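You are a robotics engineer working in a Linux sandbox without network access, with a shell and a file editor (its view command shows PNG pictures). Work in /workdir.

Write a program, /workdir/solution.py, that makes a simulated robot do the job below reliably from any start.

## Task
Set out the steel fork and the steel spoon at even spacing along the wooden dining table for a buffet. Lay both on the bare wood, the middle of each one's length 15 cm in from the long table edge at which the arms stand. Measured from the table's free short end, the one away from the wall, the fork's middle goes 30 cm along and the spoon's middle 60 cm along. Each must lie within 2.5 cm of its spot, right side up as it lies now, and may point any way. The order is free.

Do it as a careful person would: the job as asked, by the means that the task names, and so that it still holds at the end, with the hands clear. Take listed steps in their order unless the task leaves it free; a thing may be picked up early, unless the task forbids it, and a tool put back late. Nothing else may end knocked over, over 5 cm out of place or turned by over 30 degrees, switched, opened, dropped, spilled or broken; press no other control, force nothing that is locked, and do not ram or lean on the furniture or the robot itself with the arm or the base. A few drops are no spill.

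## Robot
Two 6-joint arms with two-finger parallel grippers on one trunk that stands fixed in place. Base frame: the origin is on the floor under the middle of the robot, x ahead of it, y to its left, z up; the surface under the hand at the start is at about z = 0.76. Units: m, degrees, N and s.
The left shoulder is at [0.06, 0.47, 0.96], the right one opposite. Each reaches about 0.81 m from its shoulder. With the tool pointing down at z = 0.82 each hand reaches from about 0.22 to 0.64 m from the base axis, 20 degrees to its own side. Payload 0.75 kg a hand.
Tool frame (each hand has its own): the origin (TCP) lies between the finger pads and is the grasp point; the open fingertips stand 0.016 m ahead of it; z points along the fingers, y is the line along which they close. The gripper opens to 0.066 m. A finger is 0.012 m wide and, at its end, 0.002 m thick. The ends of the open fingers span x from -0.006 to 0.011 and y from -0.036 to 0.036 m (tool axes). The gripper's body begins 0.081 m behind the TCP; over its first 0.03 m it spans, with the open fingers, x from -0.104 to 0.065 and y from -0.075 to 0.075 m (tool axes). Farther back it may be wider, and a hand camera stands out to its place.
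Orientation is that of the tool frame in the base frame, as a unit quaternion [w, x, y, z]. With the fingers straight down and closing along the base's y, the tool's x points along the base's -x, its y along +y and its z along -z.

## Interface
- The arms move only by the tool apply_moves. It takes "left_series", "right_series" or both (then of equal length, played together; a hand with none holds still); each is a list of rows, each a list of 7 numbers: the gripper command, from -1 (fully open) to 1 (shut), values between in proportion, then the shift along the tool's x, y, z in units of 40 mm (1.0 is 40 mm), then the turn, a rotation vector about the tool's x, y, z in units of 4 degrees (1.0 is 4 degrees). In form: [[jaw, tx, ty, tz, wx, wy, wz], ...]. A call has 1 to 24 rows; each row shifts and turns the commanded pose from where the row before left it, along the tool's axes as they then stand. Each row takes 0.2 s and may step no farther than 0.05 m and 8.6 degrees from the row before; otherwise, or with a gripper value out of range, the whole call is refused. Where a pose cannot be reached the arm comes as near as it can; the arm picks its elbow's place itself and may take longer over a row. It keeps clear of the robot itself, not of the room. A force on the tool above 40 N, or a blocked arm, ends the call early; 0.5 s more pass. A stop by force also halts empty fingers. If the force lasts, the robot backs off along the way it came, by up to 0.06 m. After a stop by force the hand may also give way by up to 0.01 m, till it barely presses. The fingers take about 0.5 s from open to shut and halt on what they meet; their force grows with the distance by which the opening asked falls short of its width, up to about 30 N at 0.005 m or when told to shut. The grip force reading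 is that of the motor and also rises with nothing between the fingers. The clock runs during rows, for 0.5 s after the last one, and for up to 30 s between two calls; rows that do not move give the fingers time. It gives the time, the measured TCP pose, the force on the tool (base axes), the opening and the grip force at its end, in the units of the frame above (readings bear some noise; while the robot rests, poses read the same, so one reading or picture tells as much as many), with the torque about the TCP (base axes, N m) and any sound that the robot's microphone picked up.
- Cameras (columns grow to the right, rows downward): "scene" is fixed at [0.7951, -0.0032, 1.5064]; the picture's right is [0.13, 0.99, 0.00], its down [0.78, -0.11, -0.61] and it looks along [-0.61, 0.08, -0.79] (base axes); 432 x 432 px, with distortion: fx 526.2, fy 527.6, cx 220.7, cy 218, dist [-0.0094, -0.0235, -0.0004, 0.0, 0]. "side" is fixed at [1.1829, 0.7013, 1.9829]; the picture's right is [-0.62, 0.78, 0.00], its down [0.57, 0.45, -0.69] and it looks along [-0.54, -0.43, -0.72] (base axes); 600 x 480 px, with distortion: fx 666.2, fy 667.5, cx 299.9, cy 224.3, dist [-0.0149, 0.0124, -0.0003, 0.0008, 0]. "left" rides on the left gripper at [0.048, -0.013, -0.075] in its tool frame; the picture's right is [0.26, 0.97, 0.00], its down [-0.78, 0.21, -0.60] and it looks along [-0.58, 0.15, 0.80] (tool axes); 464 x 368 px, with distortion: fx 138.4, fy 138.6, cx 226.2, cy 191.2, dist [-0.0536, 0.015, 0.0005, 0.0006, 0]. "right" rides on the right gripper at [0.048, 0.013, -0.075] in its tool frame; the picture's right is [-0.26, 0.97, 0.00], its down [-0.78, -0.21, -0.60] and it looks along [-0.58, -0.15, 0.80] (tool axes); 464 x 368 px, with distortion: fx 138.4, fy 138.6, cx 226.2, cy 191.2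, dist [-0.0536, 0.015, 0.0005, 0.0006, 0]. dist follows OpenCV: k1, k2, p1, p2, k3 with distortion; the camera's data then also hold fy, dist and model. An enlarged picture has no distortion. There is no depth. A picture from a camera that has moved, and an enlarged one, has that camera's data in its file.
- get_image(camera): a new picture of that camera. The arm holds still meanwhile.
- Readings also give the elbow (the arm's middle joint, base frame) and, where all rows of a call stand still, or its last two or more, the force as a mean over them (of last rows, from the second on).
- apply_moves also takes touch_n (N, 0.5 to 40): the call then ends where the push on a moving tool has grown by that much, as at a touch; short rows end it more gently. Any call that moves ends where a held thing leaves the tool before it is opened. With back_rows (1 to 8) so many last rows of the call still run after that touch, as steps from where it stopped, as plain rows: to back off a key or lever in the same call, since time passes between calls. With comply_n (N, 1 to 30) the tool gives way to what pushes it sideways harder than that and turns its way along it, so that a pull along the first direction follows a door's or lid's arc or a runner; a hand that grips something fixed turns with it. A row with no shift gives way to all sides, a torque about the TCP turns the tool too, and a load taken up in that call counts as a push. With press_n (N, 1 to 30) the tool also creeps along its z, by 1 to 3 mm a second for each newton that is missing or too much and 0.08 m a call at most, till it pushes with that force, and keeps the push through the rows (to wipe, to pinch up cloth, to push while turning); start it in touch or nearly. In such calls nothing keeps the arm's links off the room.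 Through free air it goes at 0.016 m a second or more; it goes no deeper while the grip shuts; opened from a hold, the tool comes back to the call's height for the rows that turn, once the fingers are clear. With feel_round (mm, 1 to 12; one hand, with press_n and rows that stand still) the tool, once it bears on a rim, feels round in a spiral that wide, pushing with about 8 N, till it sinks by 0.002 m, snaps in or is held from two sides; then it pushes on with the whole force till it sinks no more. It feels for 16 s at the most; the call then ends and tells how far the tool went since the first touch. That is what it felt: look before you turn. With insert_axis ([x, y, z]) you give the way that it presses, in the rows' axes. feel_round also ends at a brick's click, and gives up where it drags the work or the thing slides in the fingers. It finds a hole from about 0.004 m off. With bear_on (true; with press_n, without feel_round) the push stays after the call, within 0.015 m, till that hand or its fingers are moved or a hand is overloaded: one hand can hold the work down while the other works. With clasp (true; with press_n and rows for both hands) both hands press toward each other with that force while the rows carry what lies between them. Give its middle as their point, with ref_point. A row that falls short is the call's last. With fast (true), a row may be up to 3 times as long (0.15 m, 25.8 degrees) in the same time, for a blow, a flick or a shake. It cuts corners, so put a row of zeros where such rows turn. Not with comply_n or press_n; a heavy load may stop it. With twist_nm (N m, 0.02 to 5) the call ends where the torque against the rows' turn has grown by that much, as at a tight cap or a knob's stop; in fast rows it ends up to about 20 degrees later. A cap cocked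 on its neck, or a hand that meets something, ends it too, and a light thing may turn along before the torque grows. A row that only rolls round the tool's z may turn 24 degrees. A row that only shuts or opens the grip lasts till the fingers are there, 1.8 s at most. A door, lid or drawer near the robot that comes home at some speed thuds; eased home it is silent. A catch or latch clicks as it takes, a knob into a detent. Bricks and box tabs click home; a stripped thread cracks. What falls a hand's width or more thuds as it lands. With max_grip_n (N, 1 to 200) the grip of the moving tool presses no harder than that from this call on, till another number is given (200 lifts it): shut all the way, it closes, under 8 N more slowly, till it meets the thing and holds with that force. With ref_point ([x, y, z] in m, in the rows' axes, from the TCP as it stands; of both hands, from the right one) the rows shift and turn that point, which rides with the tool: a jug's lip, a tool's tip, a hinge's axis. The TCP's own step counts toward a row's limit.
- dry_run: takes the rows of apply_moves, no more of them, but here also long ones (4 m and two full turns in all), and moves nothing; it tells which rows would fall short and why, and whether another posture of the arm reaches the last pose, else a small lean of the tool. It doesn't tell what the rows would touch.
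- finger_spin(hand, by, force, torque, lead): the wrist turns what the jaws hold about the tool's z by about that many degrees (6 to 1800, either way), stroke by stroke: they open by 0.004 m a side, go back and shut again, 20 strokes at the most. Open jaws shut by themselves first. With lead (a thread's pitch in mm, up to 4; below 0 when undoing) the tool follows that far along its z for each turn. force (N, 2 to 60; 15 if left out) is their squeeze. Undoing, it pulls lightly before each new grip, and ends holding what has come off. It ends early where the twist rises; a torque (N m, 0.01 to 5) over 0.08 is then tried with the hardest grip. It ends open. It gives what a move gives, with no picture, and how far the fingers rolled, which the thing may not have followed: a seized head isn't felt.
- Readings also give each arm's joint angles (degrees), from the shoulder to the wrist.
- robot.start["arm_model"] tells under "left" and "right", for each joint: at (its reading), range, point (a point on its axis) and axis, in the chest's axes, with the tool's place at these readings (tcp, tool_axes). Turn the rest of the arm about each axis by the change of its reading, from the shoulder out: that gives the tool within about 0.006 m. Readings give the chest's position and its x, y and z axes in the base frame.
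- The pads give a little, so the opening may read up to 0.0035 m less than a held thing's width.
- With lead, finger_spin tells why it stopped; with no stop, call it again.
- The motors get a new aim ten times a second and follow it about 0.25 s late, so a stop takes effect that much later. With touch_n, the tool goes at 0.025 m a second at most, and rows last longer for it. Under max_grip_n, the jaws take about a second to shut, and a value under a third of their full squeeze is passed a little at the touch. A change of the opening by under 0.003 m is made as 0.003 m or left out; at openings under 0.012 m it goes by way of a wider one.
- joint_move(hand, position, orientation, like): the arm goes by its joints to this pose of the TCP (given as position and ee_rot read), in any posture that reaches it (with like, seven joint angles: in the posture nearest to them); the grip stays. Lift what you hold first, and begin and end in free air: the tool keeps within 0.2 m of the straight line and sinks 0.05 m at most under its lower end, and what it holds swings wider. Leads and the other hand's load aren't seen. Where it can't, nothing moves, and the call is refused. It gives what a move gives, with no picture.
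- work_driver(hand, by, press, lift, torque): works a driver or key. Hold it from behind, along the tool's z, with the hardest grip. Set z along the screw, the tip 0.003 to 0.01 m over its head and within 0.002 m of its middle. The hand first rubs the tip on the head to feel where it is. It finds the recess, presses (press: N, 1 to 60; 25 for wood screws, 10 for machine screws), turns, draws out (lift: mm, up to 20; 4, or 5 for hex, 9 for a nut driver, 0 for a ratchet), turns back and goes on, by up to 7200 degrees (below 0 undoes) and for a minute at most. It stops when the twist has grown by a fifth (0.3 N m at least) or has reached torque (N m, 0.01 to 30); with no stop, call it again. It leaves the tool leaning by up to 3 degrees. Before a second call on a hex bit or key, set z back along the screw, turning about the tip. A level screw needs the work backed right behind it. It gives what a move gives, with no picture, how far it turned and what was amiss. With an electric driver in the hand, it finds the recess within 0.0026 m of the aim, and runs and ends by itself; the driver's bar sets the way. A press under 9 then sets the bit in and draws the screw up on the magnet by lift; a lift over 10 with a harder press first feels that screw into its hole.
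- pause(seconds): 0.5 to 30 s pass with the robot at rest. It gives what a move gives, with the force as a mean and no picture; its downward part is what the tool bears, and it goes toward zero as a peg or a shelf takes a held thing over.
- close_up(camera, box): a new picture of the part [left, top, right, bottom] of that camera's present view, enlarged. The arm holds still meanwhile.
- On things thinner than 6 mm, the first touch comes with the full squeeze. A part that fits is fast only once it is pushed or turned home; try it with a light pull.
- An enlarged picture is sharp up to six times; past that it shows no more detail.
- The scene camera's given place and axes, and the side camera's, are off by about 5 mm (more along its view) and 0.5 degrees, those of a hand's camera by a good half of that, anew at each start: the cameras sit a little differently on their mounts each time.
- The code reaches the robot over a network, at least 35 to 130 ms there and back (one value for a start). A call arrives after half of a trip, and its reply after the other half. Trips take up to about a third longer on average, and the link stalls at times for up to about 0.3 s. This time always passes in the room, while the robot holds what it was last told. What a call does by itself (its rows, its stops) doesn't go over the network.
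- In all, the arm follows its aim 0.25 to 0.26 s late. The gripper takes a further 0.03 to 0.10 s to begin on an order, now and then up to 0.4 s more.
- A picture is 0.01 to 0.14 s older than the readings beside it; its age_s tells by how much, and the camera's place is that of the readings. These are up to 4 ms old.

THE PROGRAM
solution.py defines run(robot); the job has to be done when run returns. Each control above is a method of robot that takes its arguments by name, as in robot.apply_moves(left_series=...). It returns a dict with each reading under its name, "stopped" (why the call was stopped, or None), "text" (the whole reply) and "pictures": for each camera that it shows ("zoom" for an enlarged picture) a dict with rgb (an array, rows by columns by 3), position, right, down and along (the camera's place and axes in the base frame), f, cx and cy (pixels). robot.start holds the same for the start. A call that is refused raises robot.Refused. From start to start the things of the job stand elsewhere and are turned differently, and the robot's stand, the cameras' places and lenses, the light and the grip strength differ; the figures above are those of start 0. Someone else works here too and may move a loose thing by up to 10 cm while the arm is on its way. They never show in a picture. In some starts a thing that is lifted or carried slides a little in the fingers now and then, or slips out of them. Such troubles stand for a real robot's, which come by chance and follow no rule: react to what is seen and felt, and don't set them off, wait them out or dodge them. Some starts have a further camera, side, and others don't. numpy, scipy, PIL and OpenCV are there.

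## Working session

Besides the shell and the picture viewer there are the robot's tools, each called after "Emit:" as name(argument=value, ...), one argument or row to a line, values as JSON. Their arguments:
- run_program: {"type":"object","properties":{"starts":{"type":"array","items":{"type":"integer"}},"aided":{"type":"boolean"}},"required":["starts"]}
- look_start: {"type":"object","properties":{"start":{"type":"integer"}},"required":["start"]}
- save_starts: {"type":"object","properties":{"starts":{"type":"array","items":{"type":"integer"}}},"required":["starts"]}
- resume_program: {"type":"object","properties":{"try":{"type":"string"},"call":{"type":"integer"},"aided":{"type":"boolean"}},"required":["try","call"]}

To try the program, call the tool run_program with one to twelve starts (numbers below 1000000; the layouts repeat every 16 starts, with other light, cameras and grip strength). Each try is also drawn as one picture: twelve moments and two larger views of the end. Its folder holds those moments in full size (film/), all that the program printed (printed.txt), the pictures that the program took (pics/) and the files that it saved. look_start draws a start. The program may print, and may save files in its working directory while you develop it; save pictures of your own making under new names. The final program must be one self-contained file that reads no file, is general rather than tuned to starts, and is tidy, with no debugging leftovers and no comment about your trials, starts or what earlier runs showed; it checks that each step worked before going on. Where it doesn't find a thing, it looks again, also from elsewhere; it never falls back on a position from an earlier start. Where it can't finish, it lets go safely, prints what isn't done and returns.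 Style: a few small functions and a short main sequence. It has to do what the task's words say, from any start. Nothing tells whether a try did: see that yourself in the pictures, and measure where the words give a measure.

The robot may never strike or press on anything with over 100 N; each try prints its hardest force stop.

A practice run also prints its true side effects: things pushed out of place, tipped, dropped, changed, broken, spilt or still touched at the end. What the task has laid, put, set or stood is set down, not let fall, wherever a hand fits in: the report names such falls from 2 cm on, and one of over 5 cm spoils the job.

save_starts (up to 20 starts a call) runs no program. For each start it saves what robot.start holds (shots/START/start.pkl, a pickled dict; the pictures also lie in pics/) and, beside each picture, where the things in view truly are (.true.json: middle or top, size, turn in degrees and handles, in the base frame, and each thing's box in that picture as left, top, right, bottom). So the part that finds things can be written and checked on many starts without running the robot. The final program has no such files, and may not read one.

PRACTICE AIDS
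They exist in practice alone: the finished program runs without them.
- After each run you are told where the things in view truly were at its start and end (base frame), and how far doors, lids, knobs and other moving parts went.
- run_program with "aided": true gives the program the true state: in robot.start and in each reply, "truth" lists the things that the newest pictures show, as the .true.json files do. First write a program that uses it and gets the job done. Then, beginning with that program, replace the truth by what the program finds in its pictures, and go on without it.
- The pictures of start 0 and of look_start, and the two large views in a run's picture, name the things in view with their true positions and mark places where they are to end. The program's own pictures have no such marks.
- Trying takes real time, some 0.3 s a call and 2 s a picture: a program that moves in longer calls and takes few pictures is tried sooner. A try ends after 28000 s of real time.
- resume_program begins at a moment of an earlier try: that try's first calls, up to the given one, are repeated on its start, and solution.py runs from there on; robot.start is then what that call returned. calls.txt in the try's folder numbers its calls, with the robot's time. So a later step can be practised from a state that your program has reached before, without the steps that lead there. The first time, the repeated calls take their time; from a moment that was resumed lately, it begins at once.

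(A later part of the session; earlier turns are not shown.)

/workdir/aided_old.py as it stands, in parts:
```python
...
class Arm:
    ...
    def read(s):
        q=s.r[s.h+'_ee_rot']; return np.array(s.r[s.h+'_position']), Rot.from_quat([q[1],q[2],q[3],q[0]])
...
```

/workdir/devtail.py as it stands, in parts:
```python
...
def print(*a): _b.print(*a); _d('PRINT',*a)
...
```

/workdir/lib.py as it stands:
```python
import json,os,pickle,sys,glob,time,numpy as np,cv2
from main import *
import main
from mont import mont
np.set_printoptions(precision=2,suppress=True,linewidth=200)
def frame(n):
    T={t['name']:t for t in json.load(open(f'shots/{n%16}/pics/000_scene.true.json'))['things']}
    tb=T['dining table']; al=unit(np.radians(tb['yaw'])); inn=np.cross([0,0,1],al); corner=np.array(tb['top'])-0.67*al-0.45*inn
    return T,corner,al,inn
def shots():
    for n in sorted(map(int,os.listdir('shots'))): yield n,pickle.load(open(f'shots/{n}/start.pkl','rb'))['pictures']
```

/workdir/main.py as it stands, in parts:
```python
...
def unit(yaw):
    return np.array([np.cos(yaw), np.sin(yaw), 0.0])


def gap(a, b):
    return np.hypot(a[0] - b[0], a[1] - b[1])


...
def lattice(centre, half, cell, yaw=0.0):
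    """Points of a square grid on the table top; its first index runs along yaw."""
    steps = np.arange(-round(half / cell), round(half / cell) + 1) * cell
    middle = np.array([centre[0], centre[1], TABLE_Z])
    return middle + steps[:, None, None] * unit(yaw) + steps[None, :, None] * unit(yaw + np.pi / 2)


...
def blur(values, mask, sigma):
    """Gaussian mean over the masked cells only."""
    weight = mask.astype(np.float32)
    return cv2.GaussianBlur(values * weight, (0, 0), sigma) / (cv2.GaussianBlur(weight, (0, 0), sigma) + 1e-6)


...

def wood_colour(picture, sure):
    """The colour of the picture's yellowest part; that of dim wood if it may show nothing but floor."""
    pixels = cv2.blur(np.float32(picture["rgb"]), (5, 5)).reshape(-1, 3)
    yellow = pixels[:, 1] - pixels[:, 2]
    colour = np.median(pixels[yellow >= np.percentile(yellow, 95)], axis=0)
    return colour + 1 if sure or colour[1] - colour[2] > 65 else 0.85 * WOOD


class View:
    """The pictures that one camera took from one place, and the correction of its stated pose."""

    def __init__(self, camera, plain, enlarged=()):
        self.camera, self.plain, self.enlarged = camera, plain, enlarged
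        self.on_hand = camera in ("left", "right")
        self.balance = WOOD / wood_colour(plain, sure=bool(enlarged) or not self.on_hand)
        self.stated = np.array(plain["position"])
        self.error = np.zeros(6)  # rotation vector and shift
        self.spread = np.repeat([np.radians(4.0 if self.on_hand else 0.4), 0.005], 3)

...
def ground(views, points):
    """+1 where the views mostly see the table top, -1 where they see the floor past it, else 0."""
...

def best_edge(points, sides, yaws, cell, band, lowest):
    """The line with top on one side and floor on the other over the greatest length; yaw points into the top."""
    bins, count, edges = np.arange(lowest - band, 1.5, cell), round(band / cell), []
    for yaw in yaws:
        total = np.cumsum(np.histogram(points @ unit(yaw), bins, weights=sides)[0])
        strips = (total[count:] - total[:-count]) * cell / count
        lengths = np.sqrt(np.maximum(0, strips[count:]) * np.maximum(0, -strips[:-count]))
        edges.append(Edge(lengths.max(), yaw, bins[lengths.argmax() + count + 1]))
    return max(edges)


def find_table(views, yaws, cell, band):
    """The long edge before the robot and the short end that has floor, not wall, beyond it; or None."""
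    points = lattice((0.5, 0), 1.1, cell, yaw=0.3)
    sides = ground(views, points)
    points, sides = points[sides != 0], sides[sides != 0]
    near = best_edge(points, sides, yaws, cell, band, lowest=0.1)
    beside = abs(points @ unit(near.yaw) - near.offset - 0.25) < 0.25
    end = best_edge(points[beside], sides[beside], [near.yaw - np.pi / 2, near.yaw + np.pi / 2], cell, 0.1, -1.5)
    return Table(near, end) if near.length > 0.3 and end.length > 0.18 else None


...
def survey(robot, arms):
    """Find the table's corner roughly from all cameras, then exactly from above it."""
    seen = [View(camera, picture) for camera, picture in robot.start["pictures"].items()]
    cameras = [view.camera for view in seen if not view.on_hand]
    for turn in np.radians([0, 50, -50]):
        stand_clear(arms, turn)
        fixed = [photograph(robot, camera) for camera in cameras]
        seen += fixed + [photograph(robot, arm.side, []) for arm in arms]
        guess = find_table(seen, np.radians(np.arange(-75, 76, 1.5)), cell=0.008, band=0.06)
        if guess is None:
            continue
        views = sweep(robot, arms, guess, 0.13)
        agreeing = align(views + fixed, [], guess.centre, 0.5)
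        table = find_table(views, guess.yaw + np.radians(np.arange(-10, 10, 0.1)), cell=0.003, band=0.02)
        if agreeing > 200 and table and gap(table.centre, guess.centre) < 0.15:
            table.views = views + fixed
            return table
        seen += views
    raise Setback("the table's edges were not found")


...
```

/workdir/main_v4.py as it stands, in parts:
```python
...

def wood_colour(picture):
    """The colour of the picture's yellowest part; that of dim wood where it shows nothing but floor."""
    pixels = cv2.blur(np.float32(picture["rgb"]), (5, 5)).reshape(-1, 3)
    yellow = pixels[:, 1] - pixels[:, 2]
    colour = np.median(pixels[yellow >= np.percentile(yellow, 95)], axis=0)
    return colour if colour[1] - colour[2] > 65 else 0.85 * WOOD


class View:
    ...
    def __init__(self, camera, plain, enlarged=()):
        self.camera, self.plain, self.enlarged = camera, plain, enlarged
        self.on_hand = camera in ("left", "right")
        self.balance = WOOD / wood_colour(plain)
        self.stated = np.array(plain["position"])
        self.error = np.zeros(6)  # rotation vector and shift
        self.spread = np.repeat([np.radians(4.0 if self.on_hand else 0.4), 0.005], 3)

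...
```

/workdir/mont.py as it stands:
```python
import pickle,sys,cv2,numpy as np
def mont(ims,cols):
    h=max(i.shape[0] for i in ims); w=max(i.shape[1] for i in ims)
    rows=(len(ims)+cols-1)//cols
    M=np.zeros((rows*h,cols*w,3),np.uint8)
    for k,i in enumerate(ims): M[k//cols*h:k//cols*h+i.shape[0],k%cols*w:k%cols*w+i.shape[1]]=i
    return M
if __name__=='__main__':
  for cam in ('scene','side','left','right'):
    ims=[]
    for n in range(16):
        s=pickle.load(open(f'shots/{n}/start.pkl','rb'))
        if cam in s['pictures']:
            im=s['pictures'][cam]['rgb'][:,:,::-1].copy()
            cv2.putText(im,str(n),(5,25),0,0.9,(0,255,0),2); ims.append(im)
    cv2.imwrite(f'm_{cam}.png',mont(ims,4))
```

```bash
cd /workdir && ls && diff <(cat main.py) solution.py; cat t26.py t27.py
```

```text
aided_old.py
c.txt
devtail.py
geo.py
h.txt
lib.py
lib1.py
m_left.png
m_right.png
m_scene.png
m_side.png
main.py
main_v1.py
main_v2.py
main_v3.py
main_v4.py
mont.py
p2.py
perc.py
perc_old.py
pics
runs
scatter.py
shots
solution.py
start0
summ.py
surv.pkl
surv2.pkl
t1.py
t10.py
t11.py
t12.py
t13.py
t14.py
t15.py
t16.py
t17.py
t18.py
t19.py
t2.py
t20.py
t20o.py
t21.py
t22.py
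t23.py
t24.py
t25.py
t26.py
t27.py
t28.py
t29.pkl
t29.py
t3.py
t30.py
t31.py
t32.py
t4.py
t5.py
t6.py
t7.py
t8.py
t9.py
tab.py
tf.pkl
v.png
644a645,691
> 
> 
> # ---- dev only
> import pickle as _pk, builtins as _b, time as _t
> _LOG=[]
> def _d(*a):
>     with open('dbg.txt','a') as f: _b.print(*a,file=f)
> np.set_printoptions(precision=3,suppress=True,linewidth=200)
> def _wrap(name,show):
>     f=globals()[name]
>     def g(*a,**k):
>         t=_t.time(); r=f(*a,**k); _d(name,'%.1fs'%(_t.time()-t),show(r,*a)); return r
>     globals()[name]=g
> _wrap('align',lambda r,v,*a:(r,[(x.camera,np.degrees(x.error[:3]).round(1),(x.error[3:]*1000).round()) for x in v]))
> _wrap('best_edge',lambda r,*a:np.array([r.length,np.degrees(r.yaw),r.offset]))
> _wrap('find_items',lambda r,*a:{n:(round(i.score,2),i.middle[:2],round(np.degrees(i.yaw)%360)) for n,i in r.items()})
> _wrap('plan',lambda r,*a:(r[0],r[1].side,r[2]))
> _wrap('survey',lambda r,*a:(r.point(0.3,0.15),r.point(0.6,0.15)))
> _mv=Arm.move
> def _move(s,p,R=None,step=0.035):
>     ok=_mv(s,p,R,step); m,Q=s.measured()
>     _d('   ',s.side,'t',s.reply['t'],m,'err',((m-s.position)*1000).round(),'lean %.0f'%np.degrees(np.arccos(min(1,-(s.twist*Q).apply([0,0,1])[2]))),'F',s.reading('ft_force'),'w',s.reading('grip_width'),s.reading('gripper_force'),'' if ok else 'FAIL '+str(s.reply['stopped'])[:90])
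>     return ok
> Arm.move=_move
> _ph=photograph
> def photograph(robot,camera,boxes=None):
>     v=_ph(robot,camera,boxes); _LOG.append(dict(camera=camera,plain=v.plain,enlarged=v.enlarged,view=v)); return v
> def print(*a): _b.print(*a); _d('PRINT',*a)
> _run=run
> def run(robot):
>     PRE(robot)
>     try: _run(robot)
>     finally:
>         for l in _LOG: l['error']=l.pop('view').error
>         _pk.dump(dict(start=robot.start['pictures'],log=_LOG),open('log.pkl','wb'))
> def PRE(robot): pass
> _VI=View.__init__
> CAST={}
> def _vi(s,camera,plain,enlarged=()):
>     for p in [plain,*enlarged]:
>         if camera in CAST and not p.get('cast'): p['rgb']=np.uint8(np.clip(p['rgb']*np.float32(CAST[camera]),0,255)); p['cast']=1
>     _VI(s,camera,plain,enlarged)
> View.__init__=_vi
> def PRE(robot):
>     rng=np.random.default_rng(int(abs(robot.start['left_position'][0])*1e4))
>     C=[(0.85,0.88,1.2),(1,0.83,1.1),(0.8,1,1),(0.6,0.6,0.6),(1.15,1.15,1.15),(1,1,0.75)]
>     CAST.update(left=C[rng.integers(2)],right=C[rng.integers(6)],scene=C[rng.integers(6)]); print(CAST)
from lib import *
import multiprocessing as mp
cv2.setNumThreads(1)
RULES={'w10':(10,1,999,0.69),'eq':(1,1,999,0.69),'top2':(1,2,999,0.69),'top3':(1,3,999,0.69),'eq185':(1,1,185,0.69),'top2_185':(1,2,185,0.69),'top3_185':(1,3,185,0.69),'top3_185_67':(1,3,185,0.67)}
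def mk(fw,tw,rmax,th,cache):
    def ground(views,points):
        votes=0
        for v in views:
            k=(id(v),points.shape)
            if k not in cache: cache[k]=v.chart(points)
            rgb,y=cache[k]
            votes=votes+(1 if v.on_hand else fw)*(rgb[...,0]>55)*(tw*(y>th)-1*((y>0.35)&(y<=th)&(rgb[...,0]<rmax)))
        return np.sign(votes)
    return ground
LAST=[]
_be=main.best_edge
def be(*a,**k): r=_be(*a,**k); LAST.append(r.length); return r
main.best_edge=be
def one(f):
    if isinstance(f,int): n=f; V=[View(c,p) for c,p in pickle.load(open(f'shots/{n}/start.pkl','rb'))['pictures'].items()]
    else:
        n=int(f.split('start')[1].split('/')[0]); L=pickle.load(open(f,'rb')); k=4 if 'side' in L['start'] else 3
        V=[View(c,p) for c,p in L['start'].items()]+[View(l['camera'],l['plain'],l['enlarged']) for l in L['log'][:k]]
    T,corner,al,inn=frame(n); out=[]; cache={}
    for r in RULES.values():
        main.ground=mk(*r,cache); o=[]
        for vs in (V,[v for v in V if v.camera!='side']):
            t=find_table(vs,np.radians(np.arange(-75,76,1.5)),cell=0.008,band=0.06)
            o.append((np.nan if t is None else gap(t.centre,corner+0.42*al+0.22*inn),LAST[-1]))
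        out.append(o)
    return out
for src in (sorted(map(int,os.listdir('shots'))),sorted(glob.glob('runs/0[1-9]*/log.pkl'))):
    with mp.Pool(2) as p: A=np.array(p.map(one,src))
    print(len(src))
    for j,k in enumerate(RULES):
        print('%-12s'%k,*['| bad %2d'%(~(A[:,j,s,0]<0.08)).sum()+' err '+str(np.nanpercentile(A[:,j,s,0],[50,95]).round(3)*1000)+' endlen '+str(np.percentile(A[:,j,s,1],[0,5,50])) for s in (0,1)])
import re
src=open('t26.py').read().split('def one')[0]; exec(src)
def one(f):
    n=int(f.split('start')[1].split('/')[0]); L=pickle.load(open(f,'rb')); k=4 if 'side' in L['start'] else 3
    s=open(f.replace('log.pkl','dbg.txt')).read(); l=[x for x in s.split('\n') if x.startswith('find_items')]
    if not l or s.count('best_edge')!=4: return None
    d=eval(l[0].split('s ',2)[2],dict(np=np,array=np.array))
    if len(d)<2: print('missing',f,list(d)); return None
    V=[]
    for l in L['log'][k:k+3]: v=View(l['camera'],l['plain'],l['enlarged']); v.error=l['error']; V.append(v)
    T,corner,al,inn=frame(n); out=[]; cache={}; yaw=np.arctan2(inn[1],inn[0])
    for r in RULES.values():
        main.ground=mk(*r,cache)
        t=find_table(V,yaw+np.radians(np.arange(-3,3,0.1)),cell=0.003,band=0.02)
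        if t is None: out.append([np.nan]*4+LAST[-2:]); continue
        e=[]
        for nm in ('fork','spoon'):
            a=np.r_[d[nm][1],0.76]-t.corner; b=np.array(T[nm]['centre'])-corner
            e+=[(a@t.along-b@al)*1000,(a@t.inward-b@inn)*1000]
        out.append(e+LAST[-2:])
    return out
with mp.Pool(2) as p: A=np.array([a for a in p.map(one,sorted(glob.glob('runs/0[1-9]*/log.pkl'))) if a])
print(len(A))
for j,k in enumerate(RULES): print('%-12s'%k,'mean',np.nanmean(A[:,j,:4],0),'max',np.nanmax(abs(A[:,j,:4]),0),'len',np.percentile(A[:,j,4],[0,5]),np.percentile(A[:,j,5],[0,5,50]))
```

```bash
cd /workdir && cp main.py main_v5.py && cat lib.py && sed -n 305,340p main.py && ls runs | wc -l && ls runs | tail -30 | tr '\n' ' '; nproc
```

```text
import json,os,pickle,sys,glob,time,numpy as np,cv2
from main import *
import main
from mont import mont
np.set_printoptions(precision=2,suppress=True,linewidth=200)
def frame(n):
    T={t['name']:t for t in json.load(open(f'shots/{n%16}/pics/000_scene.true.json'))['things']}
    tb=T['dining table']; al=unit(np.radians(tb['yaw'])); inn=np.cross([0,0,1],al); corner=np.array(tb['top'])-0.67*al-0.45*inn
    return T,corner,al,inn
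def shots():
    for n in sorted(map(int,os.listdir('shots'))): yield n,pickle.load(open(f'shots/{n}/start.pkl','rb'))['pictures']
    inside = abs(points[..., 1]) < np.interp(points[..., 0], *OUTLINES[name], left=0, right=0)
    return points, inside, morph(inside, cv2.MORPH_DILATE, 0.008 / cell) & ~inside


def candidates(chart, middles, cell, count=6):
    """The poses (x, y, yaw) at which the chart looks most like a utensil."""
    best, yaws = -1, 0
    for yaw in np.radians(np.arange(0, 360, 6)):
        _, inside, band = silhouette("fork", yaw, cell)
        score = cv2.matchTemplate(chart, np.float32(inside / inside.sum() - band / band.sum()), cv2.TM_CCORR)
        yaws, best = np.where(score > best, yaw, yaws), np.maximum(score, best)
    for _ in range(count):
        peak = np.unravel_index(best.argmax(), best.shape)
        away, yaw = middles - middles[peak], yaws[peak]
        best[np.hypot(away @ unit(yaw) / 0.15, away @ unit(yaw + np.pi / 2) / 0.025) < 1] = -1
        yield np.r_[middles[peak][:2], yaw]


def fit_outline(name, chart, origin, cell, start):
    """Slide and turn an outline from the pose start to its best correlation with the chart."""
    points, inside, band = silhouette(name, 0, 0.001)
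    local, shape = points[inside | band], inside[inside | band] - inside[inside | band].mean()

    def misfit(pose):
        spots = pose[:2] + local[:, :1] * unit(pose[2])[:2] + local[:, 1:2] * unit(pose[2] + np.pi / 2)[:2]
        seen = map_coordinates(chart, ((spots - origin[:2]) / cell).T, order=1)
        return -np.mean(seen * shape) / (shape.std() * np.hypot(seen.std(), 0.05))

    simplex = start + np.vstack([np.zeros(3), np.diag([0.004, 0.004, 0.04])])
    found = minimize(misfit, start, method="Nelder-Mead", options=dict(initial_simplex=simplex, xatol=2e-4))
    return Item(-found.fun, np.r_[found.x[:2], TABLE_Z], found.x[2])


def find_items(views, table, centre, half, cell=0.002):
    """The utensils that the views show on the table round centre, by name."""
    points = lattice(centre, half + 0.11, cell)
114
021_start56 021_start85 022_start14 022_start20 022_start5 022_start6005 022_start85 023_start12 023_start260 023_start307 023_start85 024_start304 024_start305 024_start306 024_start309 024_start312 024_start314 024_start57 025_start303 025_start304 025_start305 025_start306 025_start309 025_start57 026_start50 026_start56 026_start57 026_start58 026_start62 026_start85 2
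```

```bash
cd /workdir && python - <<'EOF'
s=open('main.py').read()
a=s.index('def wood_colour'); b=s.index('class View')
s=s[:a]+'''def wood_colour(picture):
    """The colour of the picture's yellowest part."""
    pixels = cv2.blur(np.float32(picture["rgb"]), (5, 5)).reshape(-1, 3)
    yellow = pixels[:, 1] - pixels[:, 2]
    return np.median(pixels[yellow >= np.percentile(yellow, 95)], axis=0) + 1


'''+s[b:]
s=s.replace('WOOD / wood_colour(plain, sure=bool(enlarged) or not self.on_hand)','WOOD / wood_colour(plain)')
s=s.replace('''def best_edge(''','''def near_top(view, fixed):
    """Whether a view was taken near the table; a hand farther off may see only floor, which would pass for top."""
    return not view.on_hand or np.mean(ground(fixed, lattice(view.stated, 0.3, 0.01)) > 0) > 0.05


def best_edge(''')
s=s.replace('def find_table(views, yaws, cell, band):','def find_table(views, yaws, cell, band, least_end):')
s=s.replace('end.length > 0.18','end.length > least_end')
s=s.replace('''        guess = find_table(seen, np.radians(np.arange(-75, 76, 1.5)), cell=0.008, band=0.06)
''','''        useful = [view for view in seen if near_top(view, fixed)]
        guess = find_table(useful, np.radians(np.arange(-75, 76, 1.5)), cell=0.008, band=0.06, least_end=0.18)
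''')
s=s.replace('''        table = find_table(views, guess.yaw + np.radians(np.arange(-10, 10, 0.1)), cell=0.003, band=0.02)
''','''        yaws = guess.yaw + np.radians(np.arange(-10, 10, 0.1))
        table = find_table(views, yaws, cell=0.003, band=0.02, least_end=0.33)
''')
open('main.py','w').write(s)
EOF
cat > t33.py <<'EOF'
from lib import *
import multiprocessing as mp
cv2.setNumThreads(1)
LAST=[]
_be=main.best_edge
def be(*a,**k): r=_be(*a,**k); LAST.append(r.length); return r
main.best_edge=be
CASTS=[None,(0.85,0.88,1.2),(1,0.83,1.1)]
def cast(p,c):
    if c is None: return p
    p=dict(p); p['rgb']=np.uint8(np.clip(p['rgb']*np.float32(c),0,255)); return p
def one(f):
    n=int(f.split('start')[1].split('/')[0]); L=pickle.load(open(f,'rb')); k=4 if 'side' in L['start'] else 3
    T,corner,al,inn=frame(n); out=[]; fr=[]
    for c in CASTS:
        cc=lambda cam,p: cast(p,c if cam=='left' else None)
        S=[View(cam,cc(cam,p)) for cam,p in L['start'].items()]
        P=[View(l['camera'],cc(l['camera'],l['plain']),[cc(l['camera'],e) for e in l['enlarged']]) for l in L['log'][:k]]
        o=[]
        for drop in (None,'side'):
            vs=[v for v in S+P if v.camera!=drop]; fixed=[v for v in P if not v.on_hand and v.camera!=drop]
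            if c is None: fr+=[(n%16,drop is None,round(float((v.stated-corner)@inn),2),round(float(np.mean(ground(fixed, lattice(v.stated, 0.3, 0.01)) > 0)),3)) for v in vs if v.on_hand]
            vs=[v for v in vs if near_top(v,fixed)]
            t=find_table(vs,np.radians(np.arange(-75,76,1.5)),cell=0.008,band=0.06,least_end=0.18)
            o.append((np.nan if t is None else gap(t.centre,corner+0.42*al+0.22*inn),LAST[-1]))
        out.append(o)
    return out,fr
src=[f for f in sorted(glob.glob('runs/0[1-9]*/log.pkl')) if not f.startswith('runs/026')]
with mp.Pool(2) as p: R=p.map(one,src)
A=np.array([r[0] for r in R]); F=np.array(sum([r[1] for r in R],[]))
print(len(src))
for j,k in enumerate(CASTS):
    print('%-18s'%(k,),*['| bad %2d'%(~(A[:,j,s,0]<0.08)).sum()+' err '+str(np.nanpercentile(A[:,j,s,0],[50,95]).round(3)*1000)+' endlen '+str(np.percentile(A[:,j,s,1],[0,5,50])) for s in (0,1)])
    for s in (0,1):
        for i in np.where(~(A[:,j,s,0]<0.08))[0]: print('   ',s,src[i],A[i,j,s])
print('layout5',sorted(set(map(tuple,F[F[:,0]==5][:,1:].tolist()))))
G=F[F[:,0]!=5]; print('others min',np.sort(G[:,3])[:10], 'inward min',G[:,2].min())
EOF
time python t33.py
```

```text
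86
None               | bad  0 err [16. 43.] endlen [0.3  0.31 0.45] | bad  0 err [19. 48.] endlen [0.31 0.33 0.44]
(0.85, 0.88, 1.2)  | bad  0 err [16. 43.] endlen [0.3  0.31 0.45] | bad  0 err [18. 48.] endlen [0.31 0.33 0.43]
(1, 0.83, 1.1)     | bad  0 err [16. 43.] endlen [0.29 0.31 0.45] | bad  0 err [18. 48.] endlen [0.31 0.33 0.43]
layout5 [(0.0, -0.76, 0.0), (0.0, -0.76, 0.001), (0.0, -0.46, 0.0), (0.0, -0.44, 0.0), (0.0, -0.42, 0.0), (0.0, -0.41, 0.001), (0.0, -0.23, 0.097), (0.0, -0.21, 0.128), (0.0, -0.19, 0.106), (0.0, -0.19, 0.137), (0.0, -0.19, 0.146), (0.0, -0.19, 0.15), (0.0, -0.19, 0.155), (0.0, -0.18, 0.093), (0.0, -0.18, 0.144), (0.0, -0.18, 0.155), (0.0, -0.18, 0.163), (0.0, -0.18, 0.166), (0.0, -0.14, 0.207), (0.0, -0.14, 0.223), (0.0, -0.12, 0.223), (0.0, 0.0, 0.231), (1.0, -0.76, 0.0), (1.0, -0.76, 0.001), (1.0, -0.46, 0.0), (1.0, -0.44, 0.0), (1.0, -0.44, 0.018), (1.0, -0.44, 0.02), (1.0, -0.42, 0.03), (1.0, -0.41, 0.002), (1.0, -0.23, 0.097), (1.0, -0.21, 0.128), (1.0, -0.19, 0.106), (1.0, -0.19, 0.137), (1.0, -0.19, 0.15), (1.0, -0.19, 0.155), (1.0, -0.19, 0.164), (1.0, -0.19, 0.202), (1.0, -0.18, 0.093), (1.0, -0.18, 0.144), (1.0, -0.18, 0.166), (1.0, -0.18, 0.176), (1.0, -0.18, 0.184), (1.0, -0.18, 0.206), (1.0, -0.18, 0.207), (1.0, -0.18, 0.208), (1.0, -0.14, 0.239), (1.0, -0.14, 0.263), (1.0, -0.14, 0.269), (1.0, -0.12, 0.223), (1.0, 0.0, 0.254)]
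others min [0.01 0.01 0.07 0.07 0.08 0.08 0.09 0.09 0.09 0.09] inward min -0.01
real	0m30.958s
user	0m53.946s
sys	0m4.702s
```

```bash
cd /workdir && cat > t34.py <<'EOF'
from lib import *
import multiprocessing as mp
cv2.setNumThreads(1)
def one(f):
    n=int(f.split('start')[1].split('/')[0]); L=pickle.load(open(f,'rb')); k=4 if 'side' in L['start'] else 3
    T,corner,al,inn=frame(n); fr=[]
    S=[View(cam,p) for cam,p in L['start'].items()]
    P=[View(l['camera'],l['plain'],l['enlarged']) for l in L['log'][:k]]
    for drop in (None,'side'):
        vs=[v for v in S+P if v.camera!=drop]; fixed=[v for v in P if not v.on_hand and v.camera!=drop]
        for v in vs:
            if v.on_hand:
                pts=lattice((0.5,0),1.1,0.01).reshape(-1,3); top=pts[ground(fixed,pts[None])[0]>0]
                d=np.sort(np.hypot(*(top-v.stated)[:,:2].T))
                fr.append((f,drop,v.camera,v in P,round(float((v.stated-corner)@inn),2),round(float(np.mean(ground(fixed, lattice(v.stated, 0.3, 0.01)) > 0)),3),round(float(np.mean(ground(fixed, lattice(v.stated, 0.4, 0.01)) > 0)),3),round(d[200],2)))
    return fr
src=[f for f in sorted(glob.glob('runs/0[1-9]*/log.pkl')) if not f.startswith('runs/026')]
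with mp.Pool(2) as p: R=sum(p.map(one,src),[])
ok=[r for r in R if r[4]>-0.3]; bad=[r for r in R if r[4]<=-0.3]
for r in sorted(ok,key=lambda r:r[5])[:14]: print(r)
print()
for r in sorted(bad,key=lambda r:-r[5])[:6]: print(r)
EOF
python t34.py
```

```text
multiprocessing.pool.RemoteTraceback: 
"""
Traceback (most recent call last):
  File "/workdir/t34.py", line 13, in one
    pts=lattice((0.5,0),1.1,0.01).reshape(-1,3); top=pts[ground(fixed,pts[None])[0]>0]
                                                         ~~~~~~^^^^^^^^^^^^^^^^^
  File "/workdir/main.py", line 261, in ground
    rgb, woodiness = view.chart(points)
                     ~~~~~~~~~~^^^^^^^^
  File "/workdir/main.py", line 139, in chart
    rgb, shown = colours(self.plain, rays)
                 ~~~~~~~^^^^^^^^^^^^^^^^^^
  File "/workdir/main.py", line 106, in colours
    rgb = cv2.remap(picture["rgb"], u.astype(np.float32), v.astype(np.float32), cv2.INTER_LINEAR)
cv2.error: OpenCV(4.12.0) /io/opencv/modules/imgproc/src/imgwarp.cpp:1713: error: (-215:Assertion failed) dst.cols < SHRT_MAX && dst.rows < SHRT_MAX && src.cols < SHRT_MAX && src.rows < SHRT_MAX in function 'remap'

"""

The above exception was the direct cause of the following exception:

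Traceback (most recent call last):
  File "/workdir/t34.py", line 18, in <module>
    with mp.Pool(2) as p: R=sum(p.map(one,src),[])
                                ~~~~~^^^^^^^^^
cv2.error: OpenCV(4.12.0) /io/opencv/modules/imgproc/src/imgwarp.cpp:1713: error: (-215:Assertion failed) dst.cols < SHRT_MAX && dst.rows < SHRT_MAX && src.cols < SHRT_MAX && src.rows < SHRT_MAX in function 'remap'
```

```bash
cd /workdir && sed -i 's/pts=lattice((0.5,0),1.1,0.01).reshape(-1,3); top=pts\[ground(fixed,pts\[None\])\[0\]>0\]/pts=lattice((0.5,0),1.1,0.01); top=pts[ground(fixed,pts)>0]/' t34.py && python t34.py
```

```text
('runs/017_start203/log.pkl', None, 'left', False, 0.06, 0.012, 0.08, np.float64(0.38))
('runs/017_start203/log.pkl', 'side', 'left', False, 0.06, 0.012, 0.079, np.float64(0.38))
('runs/021_start14/log.pkl', None, 'left', True, 0.0, 0.073, 0.074, np.float64(0.29))
('runs/021_start14/log.pkl', 'side', 'left', True, 0.0, 0.073, 0.074, np.float64(0.29))
('runs/022_start14/log.pkl', None, 'left', True, 0.0, 0.076, 0.076, np.float64(0.29))
('runs/022_start14/log.pkl', 'side', 'left', True, 0.0, 0.076, 0.076, np.float64(0.29))
('runs/010_start85/log.pkl', 'side', 'left', True, -0.18, 0.093, 0.136, np.float64(0.27))
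('runs/021_start14/log.pkl', None, 'right', True, 0.0, 0.093, 0.096, np.float64(0.29))
('runs/021_start14/log.pkl', 'side', 'right', True, 0.0, 0.093, 0.096, np.float64(0.29))
('runs/021_start85/log.pkl', None, 'left', True, -0.18, 0.093, 0.136, np.float64(0.27))
('runs/021_start85/log.pkl', 'side', 'left', True, -0.18, 0.093, 0.136, np.float64(0.27))
('runs/022_start85/log.pkl', None, 'left', True, -0.18, 0.093, 0.136, np.float64(0.27))
('runs/022_start85/log.pkl', 'side', 'left', True, -0.18, 0.093, 0.136, np.float64(0.27))
('runs/023_start85/log.pkl', None, 'left', True, -0.18, 0.093, 0.136, np.float64(0.27))

('runs/017_start69/log.pkl', None, 'right', False, -0.42, 0.03, 0.056, np.float64(0.45))
('runs/018_start309/log.pkl', None, 'right', False, -0.44, 0.02, 0.043, np.float64(0.46))
('runs/020_start309/log.pkl', None, 'right', False, -0.44, 0.02, 0.043, np.float64(0.46))
('runs/024_start309/log.pkl', None, 'right', False, -0.44, 0.02, 0.043, np.float64(0.46))
('runs/025_start309/log.pkl', None, 'right', False, -0.44, 0.018, 0.041, np.float64(0.46))
('runs/019_start325/log.pkl', None, 'right', False, -0.41, 0.002, 0.043, np.float64(0.47))
```

```bash
cd /workdir && cat > t35.py <<'EOF'
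from lib import *
import multiprocessing as mp
cv2.setNumThreads(1)
def one(f):
    if isinstance(f,int): n=f; P=[View(c,p) for c,p in pickle.load(open(f'shots/{n}/start.pkl','rb'))['pictures'].items()]
    else:
        n=int(f.split('start')[1].split('/')[0]); L=pickle.load(open(f,'rb')); k=4 if 'side' in L['start'] else 3
        P=[View(l['camera'],l['plain'],l['enlarged']) for l in L['log'][:k]]+[View(c,p) for c,p in L['start'].items()]
    T,corner,al,inn=frame(n); fr=[]
    for drop in (None,'side'):
        fixed=[v for v in P if not v.on_hand and v.camera!=drop]
        points = lattice((0.5, 0), 1.1, 0.008, yaw=0.3); sides = ground(fixed, points); points, sides = points[sides != 0], sides[sides != 0]
        e=best_edge(points,sides,np.radians(np.arange(-75,76,1.5)),0.008,0.06,0.1)
        err=max(abs((v.stated@unit(e.yaw)-e.offset)-(v.stated-corner)@inn) for v in P if v.on_hand)
        fr.append((f,drop,round(e.length,2),round(err,3)))
    return fr
for src in (sorted(map(int,os.listdir('shots'))),[f for f in sorted(glob.glob('runs/0[1-9]*/log.pkl')) if not f.startswith('runs/026')]):
    with mp.Pool(2) as p: R=sum(p.map(one,src),[])
    print(len(R))
    for r in sorted(R,key=lambda r:-r[3])[:6]: print(r)
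    for r in sorted(R,key=lambda r:r[2])[:4]: print(r)
EOF
python t35.py
```

```text
262
(211, 'side', np.float64(0.37), np.float64(0.146))
(20, 'side', np.float64(0.27), np.float64(0.142))
(278, 'side', np.float64(0.31), np.float64(0.132))
(18, 'side', np.float64(0.32), np.float64(0.1))
(31, None, np.float64(0.41), np.float64(0.081))
(211, None, np.float64(0.3), np.float64(0.057))
(26, 'side', np.float64(0.15), np.float64(0.02))
(4003, 'side', np.float64(0.17), np.float64(0.024))
(31, 'side', np.float64(0.18), np.float64(0.016))
(251, 'side', np.float64(0.21), np.float64(0.0))
172
('runs/011_start56/log.pkl', 'side', np.float64(0.23), np.float64(0.809))
('runs/021_start56/log.pkl', None, np.float64(0.23), np.float64(0.809))
('runs/021_start56/log.pkl', 'side', np.float64(0.23), np.float64(0.809))
('runs/022_start20/log.pkl', None, np.float64(0.29), np.float64(0.295))
('runs/022_start20/log.pkl', 'side', np.float64(0.29), np.float64(0.295))
('runs/021_start18/log.pkl', None, np.float64(0.26), np.float64(0.246))
('runs/021_start26/log.pkl', None, np.float64(0.08), np.float64(0.0))
('runs/021_start26/log.pkl', 'side', np.float64(0.08), np.float64(0.0))
('runs/021_start31/log.pkl', None, np.float64(0.12), np.float64(0.016))
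('runs/021_start31/log.pkl', 'side', np.float64(0.12), np.float64(0.016))
```

```bash
cd /workdir && cat > t36.py <<'EOF'
from lib import *
import multiprocessing as mp
cv2.setNumThreads(1)
LAST=[]
_be=main.best_edge
def be(*a,**k): r=_be(*a,**k); LAST.append(round(r.length,2)); return r
main.best_edge=be
def one(f):
    if isinstance(f,int): n=f; P=[View(c,p) for c,p in pickle.load(open(f'shots/{n}/start.pkl','rb'))['pictures'].items()]
    else:
        n=int(f.split('start')[1].split('/')[0]); L=pickle.load(open(f,'rb')); k=4 if 'side' in L['start'] else 3
        P=[View(l['camera'],l['plain'],l['enlarged']) for l in L['log'][:k]]+[View(c,p) for c,p in L['start'].items()]
    T,corner,al,inn=frame(n); fr=[]
    for drop in (None,'side'):
        vs=[v for v in P if v.camera!=drop]
        t=find_table(vs,np.radians(np.arange(-75,76,1.5)),cell=0.008,band=0.06,least_end=0.18)
        fr.append((np.nan if t is None else round(gap(t.centre,corner+0.42*al+0.22*inn),3),*LAST[-2:]))
    return f,np.array(fr).ravel(),[(v.camera[0],round(float((v.stated-corner)@inn),2),int(-np.diff(wood_colour(v.plain))[1])) for v in P if v.on_hand]
for src in ([n for n in sorted(map(int,os.listdir('shots'))) if n%16==5],[f for f in sorted(glob.glob('runs/0[1-9]*/log.pkl')) if not f.startswith('runs/026') and int(f.split('start')[1].split('/')[0])%16==5]):
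    with mp.Pool(2) as p:
        for r in p.map(one,src): print(*r)
EOF
python t36.py
```

```text
5 [ nan 0.87 0.14  nan 0.7  0.14] [('r', -0.46, 45), ('l', -0.21, 76)]
21 [0.02 0.89 0.38 0.02 0.87 0.38] [('r', -0.44, 42), ('l', 0.0, 73)]
37 [0.6  0.79 0.43 0.6  0.79 0.43] [('r', -0.44, 60), ('l', 0.0, 89)]
53 [0.52 0.6  0.44 0.52 0.63 0.44] [('r', -0.46, 59), ('l', -0.11, 66)]
69 [0.53 0.41 0.44 0.53 0.38 0.44] [('r', -0.42, 52), ('l', 0.0, 77)]
213 [0.55 1.02 0.27 1.49 1.02 0.27] [('r', -0.44, 43), ('l', -0.12, 74)]
229 [0.01 1.01 0.39 0.02 0.75 0.36] [('r', -0.47, 42), ('l', 0.01, 83)]
245 [0.57 1.13 0.44 0.57 0.97 0.44] [('r', -0.44, 56), ('l', 0.0, 74)]
261 [0.59 1.02 0.4  0.59 1.06 0.41] [('r', -0.44, 48), ('l', -0.23, 77)]
277 [0.56 1.1  0.38 0.56 0.98 0.38] [('r', -0.44, 55), ('l', -0.12, 78)]
6005 [0.54 0.52 0.42  nan 0.56 0.08] [('r', -0.46, 64), ('l', -0.19, 75)]
runs/010_start85/log.pkl [0.04 0.89 0.31 0.04 0.88 0.31] [('l', -0.18, 82), ('r', -0.76, 40), ('r', -0.46, 46), ('l', -0.19, 78)]
runs/017_start69/log.pkl [0.02 0.81 0.41 0.01 0.75 0.33] [('l', -0.19, 74), ('r', -0.76, 39), ('r', -0.42, 52), ('l', 0.0, 77)]
runs/018_start309/log.pkl [0.05 0.78 0.26 0.05 0.71 0.29] [('l', -0.18, 67), ('r', -0.76, 41), ('r', -0.44, 49), ('l', -0.14, 65)]
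runs/019_start325/log.pkl [0.03 0.9  0.32 0.04 0.63 0.33] [('l', -0.18, 70), ('r', -0.76, 40), ('r', -0.41, 54), ('l', -0.14, 77)]
runs/020_start309/log.pkl [0.05 0.78 0.26 0.05 0.71 0.29] [('l', -0.18, 67), ('r', -0.76, 41), ('r', -0.44, 49), ('l', -0.14, 65)]
runs/021_start261/log.pkl [0.04 0.85 0.31 0.04 0.85 0.31] [('l', -0.19, 80), ('r', -0.76, 41), ('r', -0.44, 48), ('l', -0.23, 77)]
runs/021_start277/log.pkl [ nan 0.65 0.1   nan 0.65 0.1 ] [('l', -0.18, 77), ('r', -0.76, 43), ('r', -0.44, 55), ('l', -0.12, 78)]
runs/021_start85/log.pkl [0.04 0.87 0.31 0.04 0.87 0.31] [('l', -0.18, 74), ('r', -0.76, 41), ('r', -0.46, 46), ('l', -0.19, 78)]
runs/022_start5/log.pkl [ nan 0.68 0.11  nan 0.68 0.11] [('l', -0.18, 76), ('r', -0.76, 40), ('r', -0.46, 45), ('l', -0.21, 76)]
runs/022_start6005/log.pkl [0.04 0.82 0.31 0.04 0.82 0.31] [('l', -0.19, 78), ('r', -0.76, 51), ('r', -0.46, 64), ('l', -0.19, 75)]
runs/022_start85/log.pkl [0.04 0.87 0.31 0.04 0.87 0.31] [('l', -0.18, 74), ('r', -0.76, 41), ('r', -0.46, 46), ('l', -0.19, 78)]
runs/023_start85/log.pkl [0.04 0.87 0.31 0.04 0.87 0.31] [('l', -0.18, 74), ('r', -0.76, 41), ('r', -0.46, 46), ('l', -0.19, 78)]
runs/024_start309/log.pkl [0.05 0.78 0.26 0.05 0.71 0.29] [('l', -0.18, 67), ('r', -0.76, 41), ('r', -0.44, 49), ('l', -0.14, 65)]
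runs/025_start309/log.pkl [0.05 0.77 0.26 0.05 0.71 0.31] [('l', -0.18, 66), ('r', -0.76, 41), ('r', -0.44, 49), ('l', -0.14, 65)]
```

```bash
cd /workdir && python - <<'EOF'
s=open('main.py').read()
a=s.index('def near_top'); b=s.index('def best_edge')
s=s[:a]+'''def shows_top(view, fixed):
    """Whether, by its colour or its place, a view has some of the top in it; floor alone would pass for top."""
    _, green, blue = wood_colour(view.plain)
    return not view.on_hand or green - blue > 72 or np.mean(ground(fixed, lattice(view.stated, 0.3, 0.01)) > 0) > 0.05


'''+s[b:]
s=s.replace('if near_top(view, fixed)','if shows_top(view, fixed)')
open('main.py','w').write(s)
EOF
sed -i 's/near_top/shows_top/' t33.py && python t33.py | cut -c1-220; awk 'length>120' main.py; sed -n '/^def survey/,/^def overview/p' main.py
```

```text
86
None               | bad  0 err [16. 43.] endlen [0.3  0.31 0.45] | bad  0 err [19. 48.] endlen [0.31 0.33 0.44]
(0.85, 0.88, 1.2)  | bad  0 err [16. 43.] endlen [0.3  0.31 0.45] | bad  0 err [18. 48.] endlen [0.31 0.33 0.43]
(1, 0.83, 1.1)     | bad  0 err [16. 43.] endlen [0.29 0.31 0.45] | bad  0 err [18. 48.] endlen [0.31 0.33 0.43]
layout5 [(0.0, -0.76, 0.0), (0.0, -0.76, 0.001), (0.0, -0.46, 0.0), (0.0, -0.44, 0.0), (0.0, -0.42, 0.0), (0.0, -0.41, 0.001), (0.0, -0.23, 0.097), (0.0, -0.21, 0.128), (0.0, -0.19, 0.106), (0.0, -0.19, 0.137), (0.0, -0.
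others min [0.01 0.01 0.07 0.07 0.08 0.08 0.09 0.09 0.09 0.09] inward min -0.01
def survey(robot, arms):
    """Find the table's corner roughly from all cameras, then exactly from above it."""
    seen = [View(camera, picture) for camera, picture in robot.start["pictures"].items()]
    cameras = [view.camera for view in seen if not view.on_hand]
    for turn in np.radians([0, 50, -50]):
        stand_clear(arms, turn)
        fixed = [photograph(robot, camera) for camera in cameras]
        seen += fixed + [photograph(robot, arm.side, []) for arm in arms]
        useful = [view for view in seen if shows_top(view, fixed)]
        guess = find_table(useful, np.radians(np.arange(-75, 76, 1.5)), cell=0.008, band=0.06, least_end=0.18)
        if guess is None:
            continue
        views = sweep(robot, arms, guess, 0.13)
        agreeing = align(views + fixed, [], guess.centre, 0.5)
        yaws = guess.yaw + np.radians(np.arange(-10, 10, 0.1))
        table = find_table(views, yaws, cell=0.003, band=0.02, least_end=0.33)
        if agreeing > 200 and table and gap(table.centre, guess.centre) < 0.15:
            table.views = views + fixed
            return table
        seen += views
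    raise Setback("the table's edges were not found")


def overview(robot, table):
```

```bash
cd /workdir && cat > t37.py <<'EOF'
from lib import *
import multiprocessing as mp
cv2.setNumThreads(1)
LAST=[]
_be=main.best_edge
def be(*a,**k): r=_be(*a,**k); LAST.append(round(r.length,2)); return r
main.best_edge=be
def one(n):
    P=[View(c,p) for c,p in pickle.load(open(f'shots/{n}/start.pkl','rb'))['pictures'].items()]
    T,corner,al,inn=frame(n); fr=[]
    for drop in (None,'side'):
        vs=[v for v in P if v.camera!=drop]; fixed=[v for v in vs if not v.on_hand]
        vs=[v for v in vs if shows_top(v,fixed)]
        t=find_table(vs,np.radians(np.arange(-75,76,1.5)),cell=0.008,band=0.06,least_end=0.18)
        fr.append((np.nan if t is None else round(gap(t.centre,corner+0.42*al+0.22*inn),3),*LAST[-2:],len(vs)))
    return n,np.array(fr).ravel()
with mp.Pool(2) as p: R=p.map(one,sorted(map(int,os.listdir('shots'))))
print(len(R))
for n,r in R:
    if not (r[0]<0.08 and r[4]<0.08): print(n,n%16,r)
EOF
python t37.py; grep -h best_edge runs/02[0-5]*/dbg.txt | awk 'NR%4==0' | sed 's/.*\[ *//' | awk '{print $1}' | sort -n | head -5 | tr '\n' ' '
```

```text
131
5 5 [0.03 0.85 0.21 3.   0.48 0.78 0.18 2.  ]
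14 14 [0.02 0.84 0.22 4.    nan 0.71 0.17 3.  ]
26 10 [0.01 0.55 0.37 4.    nan 0.26 0.3  3.  ]
208 0 [0.01 0.78 0.28 4.    nan 0.63 0.17 3.  ]
259 3 [0.02 0.51 0.29 4.    nan 0.29 0.3  3.  ]
263 7 [0.01 0.68 0.38 4.    nan 0.2  0.38 3.  ]
6005 5 [0.54 0.52 0.42 4.   0.02 0.78 0.31 2.  ]
0.115 0.133 0.153 0.169 0.396 
```

```bash
cd /workdir && cat > t38.py <<'EOF'
from lib import *
for n,p in shots():
    if n%16==5:
        P=[View(c,q) for c,q in p.items()]; fixed=[v for v in P if not v.on_hand]
        print(n,[(v.camera,[round(float(np.mean(ground(fixed, lattice(v.stated, h, 0.01)) > 0)),3) for h in (0.25,0.3)],int(-np.diff(wood_colour(v.plain))[1])) for v in P if v.on_hand])
import re
out=[]
for f in sorted(glob.glob('runs/02[0-6]*/dbg.txt')):
    L=open(f).read().split('\n'); i=[k for k,l in enumerate(L) if l.startswith('survey')]
    if i: out.append((float(L[i[0]-1].split('[')[1].split()[0]),f))
print(sorted(out)[:8])
EOF
python t38.py
```

```text
5 [('right', [0.0, 0.0], 45), ('left', [0.094, 0.137], 76)]
21 [('right', [0.003, 0.002], 42), ('left', [0.272, 0.267], 73)]
37 [('right', [0.001, 0.001], 60), ('left', [0.262, 0.257], 89)]
53 [('right', [0.0, 0.0], 59), ('left', [0.249, 0.281], 66)]
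69 [('right', [0.045, 0.043], 52), ('left', [0.262, 0.261], 77)]
213 [('right', [0.0, 0.0], 43), ('left', [0.245, 0.278], 74)]
229 [('right', [0.0, 0.0], 42), ('left', [0.255, 0.255], 83)]
245 [('right', [0.0, 0.0], 56), ('left', [0.252, 0.254], 74)]
261 [('right', [0.001, 0.002], 48), ('left', [0.095, 0.139], 77)]
277 [('right', [0.0, 0.001], 55), ('left', [0.241, 0.273], 78)]
6005 [('right', [0.078, 0.069], 64), ('left', [0.241, 0.263], 75)]
[(0.221, 'runs/026_start56/dbg.txt'), (0.245, 'runs/026_start57/dbg.txt'), (0.383, 'runs/026_start85/dbg.txt'), (0.396, 'runs/020_start309/dbg.txt'), (0.411, 'runs/020_start324/dbg.txt'), (0.424, 'runs/021_start261/dbg.txt'), (0.428, 'runs/021_start56/dbg.txt'), (0.429, 'runs/021_start31/dbg.txt')]
```

```bash
cd /workdir && sed -i 's/0.3, 0.01)) > 0) > 0.05/0.3, 0.01)) > 0) > 0.08/' main.py && python t33.py | head -3 | cut -c1-200 && tail -n 11 solution.py > casthook.py && cat casthook.py | head -3 && cat main.py devtail.py casthook.py > solution.py && python -c "import solution"
```

```text
86
None               | bad  0 err [16. 43.] endlen [0.3  0.31 0.45] | bad  0 err [19. 48.] endlen [0.31 0.33 0.44]
(0.85, 0.88, 1.2)  | bad  0 err [17. 43.] endlen [0.19 0.3  0.45] | bad  0 err [19. 51.] endlen [0.19 0.33 0.43]
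_VI=View.__init__
CAST={}
def _vi(s,camera,plain,enlarged=()):
```

Emit:
run_program(
  starts=[56,57,58,85,14,309],
)

```text
start 56: the program ran to its end; ended at 124 s after 157 calls; force stops 0; side effects: none; picture: runs/027_start56/film.png
truly, at the start (base frame, m): fork middle [0.443, 0.162, 0.762], turned -90.0 degrees; dining table top [0.65, -0.25, 0.76], turned -90.0 degrees; spoon middle [0.311, -0.102, 0.764], turned 0.0 degrees; coaster middle [0.67, -0.25, 0.763], turned -90.0 degrees; place mat middle [0.38, -0.53, 0.764], turned -90.0 degrees
truly, at the end (base frame, m): fork middle [0.351, 0.119, 0.762], turned -88.0 degrees; dining table top [0.65, -0.25, 0.76], turned -90.0 degrees; spoon middle [0.349, -0.178, 0.764], turned 0.0 degrees; place mat middle [0.38, -0.53, 0.764], turned -90.0 degrees
{'left': (0.85, 0.88, 1.2), 'right': (1, 1, 0.75), 'scene': (0.6, 0.6, 0.6)}
Looking again: the fork slipped as it was carried.
The fork and the spoon lie on their spots.

start 57: the program ran to its end; ended at 106 s after 126 calls; force stops 0; side effects: none; picture: runs/027_start57/film.png
truly, at the start (base frame, m): fork middle [0.492, 0.051, 0.762], turned -90.0 degrees; dining table top [0.7, -0.2, 0.76], turned -90.0 degrees; spoon middle [0.34, 0.013, 0.764], turned 0.0 degrees
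truly, at the end (base frame, m): fork middle [0.404, 0.168, 0.762], turned -87.0 degrees; dining table top [0.7, -0.2, 0.76], turned -90.0 degrees; spoon middle [0.399, -0.125, 0.764], turned -1.0 degrees; place mat middle [0.43, -0.48, 0.764], turned -90.0 degrees
{'left': (1, 0.83, 1.1), 'right': (1, 1, 0.75), 'scene': (1, 0.83, 1.1)}
The fork and the spoon lie on their spots.

start 58: the program ran to its end; ended at 100 s after 125 calls; force stops 0; side effects: none; picture: runs/027_start58/film.png
truly, at the start (base frame, m): fork middle [0.418, 0.215, 0.762], turned -90.0 degrees; dining table top [0.65, -0.25, 0.76], turned -90.0 degrees; spoon middle [0.305, -0.049, 0.764], turned 0.0 degrees; coaster middle [0.67, -0.25, 0.763], turned -90.0 degrees; place mat middle [0.38, -0.53, 0.764], turned -90.0 degrees
truly, at the end (base frame, m): fork middle [0.354, 0.121, 0.762], turned -90.0 degrees; dining table top [0.65, -0.25, 0.76], turned -90.0 degrees; spoon middle [0.351, -0.18, 0.764], turned -1.0 degrees; place mat middle [0.38, -0.53, 0.764], turned -90.0 degrees
{'left': (1, 0.83, 1.1), 'right': (1.15, 1.15, 1.15), 'scene': (0.85, 0.88, 1.2)}
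The fork and the spoon lie on their spots.

start 85: the program ran to its end; ended at 115 s after 144 calls; force stops 0; side effects: none; picture: runs/027_start85/film.png
truly, at the start (base frame, m): fork middle [0.597, 0.806, 0.762], turned -45.0 degrees; dining table top [0.919, 0.636, 0.76], turned -45.0 degrees; spoon middle [0.549, 0.604, 0.764], turned 45.0 degrees
truly, at the end (base frame, m): fork middle [0.448, 0.682, 0.762], turned -42.0 degrees; dining table top [0.919, 0.636, 0.76], turned -45.0 degrees; spoon middle [0.666, 0.468, 0.764], turned 45.0 degrees; radiator valve knob middle [0.556, -0.606, 0.88], turned to 0.0 degrees (shut 0.0, open 240.0)
truly, parts that move: radiator valve knob turns from 0 (shut) to 240 (open) degrees: 0 at the start, 0 to 0 on the way, 0 at the end
{'left': (0.85, 0.88, 1.2), 'right': (0.8, 1, 1), 'scene': (0.85, 0.88, 1.2)}
The fork and the spoon lie on their spots.

start 14: the program ran to its end; ended at 127 s after 146 calls; force stops 0; side effects: none; picture: runs/027_start14/film.png
truly, at the start (base frame, m): fork middle [0.483, 0.143, 0.762], turned -90.0 degrees; dining table top [0.7, -0.25, 0.76], turned -90.0 degrees; spoon middle [0.396, -0.006, 0.764], turned 0.0 degrees; coaster middle [0.72, -0.25, 0.763], turned -90.0 degrees; place mat middle [0.43, -0.53, 0.764], turned -90.0 degrees
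truly, at the end (base frame, m): fork middle [0.404, 0.115, 0.762], turned -90.0 degrees; dining table top [0.7, -0.25, 0.76], turned -90.0 degrees; spoon middle [0.402, -0.175, 0.764], turned 6.0 degrees; place mat middle [0.43, -0.53, 0.764], turned -90.0 degrees
{'left': (0.85, 0.88, 1.2), 'right': (1, 1, 0.75), 'scene': (0.85, 0.88, 1.2)}
Looking again: the spoon slipped as it was carried.
The fork and the spoon lie on their spots.

start 309: the program ran to its end; ended at 150 s after 180 calls; force stops 0; side effects: none; picture: runs/027_start309/film.png
truly, at the start (base frame, m): fork middle [0.597, 0.806, 0.762], turned -45.0 degrees; dining table top [0.919, 0.636, 0.76], turned -45.0 degrees; spoon middle [0.549, 0.604, 0.764], turned 45.0 degrees
truly, at the end (base frame, m): fork middle [0.45, 0.69, 0.762], turned -41.0 degrees; dining table top [0.919, 0.636, 0.76], turned -45.0 degrees; spoon middle [0.655, 0.473, 0.764], turned 45.0 degrees; radiator valve knob middle [0.556, -0.606, 0.88], turned to 0.0 degrees (shut 0.0, open 240.0)
truly, parts that move: radiator valve knob turns from 0 (shut) to 240 (open) degrees: 0 at the start, 0 to 0 on the way, 0 at the end
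{'left': (1, 0.83, 1.1), 'right': (0.8, 1, 1), 'scene': (0.85, 0.88, 1.2)}
Looking again: the fork slipped as it was lifted.
The fork and the spoon lie on their spots.
```

```bash
cd /workdir && cp main.py main_v6.py && cp main.py solution.py && python -m pyflakes solution.py 2>&1 | head; awk 'length>120' solution.py; grep -nE "open\(|pickle|truth|json|debug|start [0-9]" solution.py; wc -l solution.py
```

```text
python3.13: No module named pyflakes
651 solution.py
```

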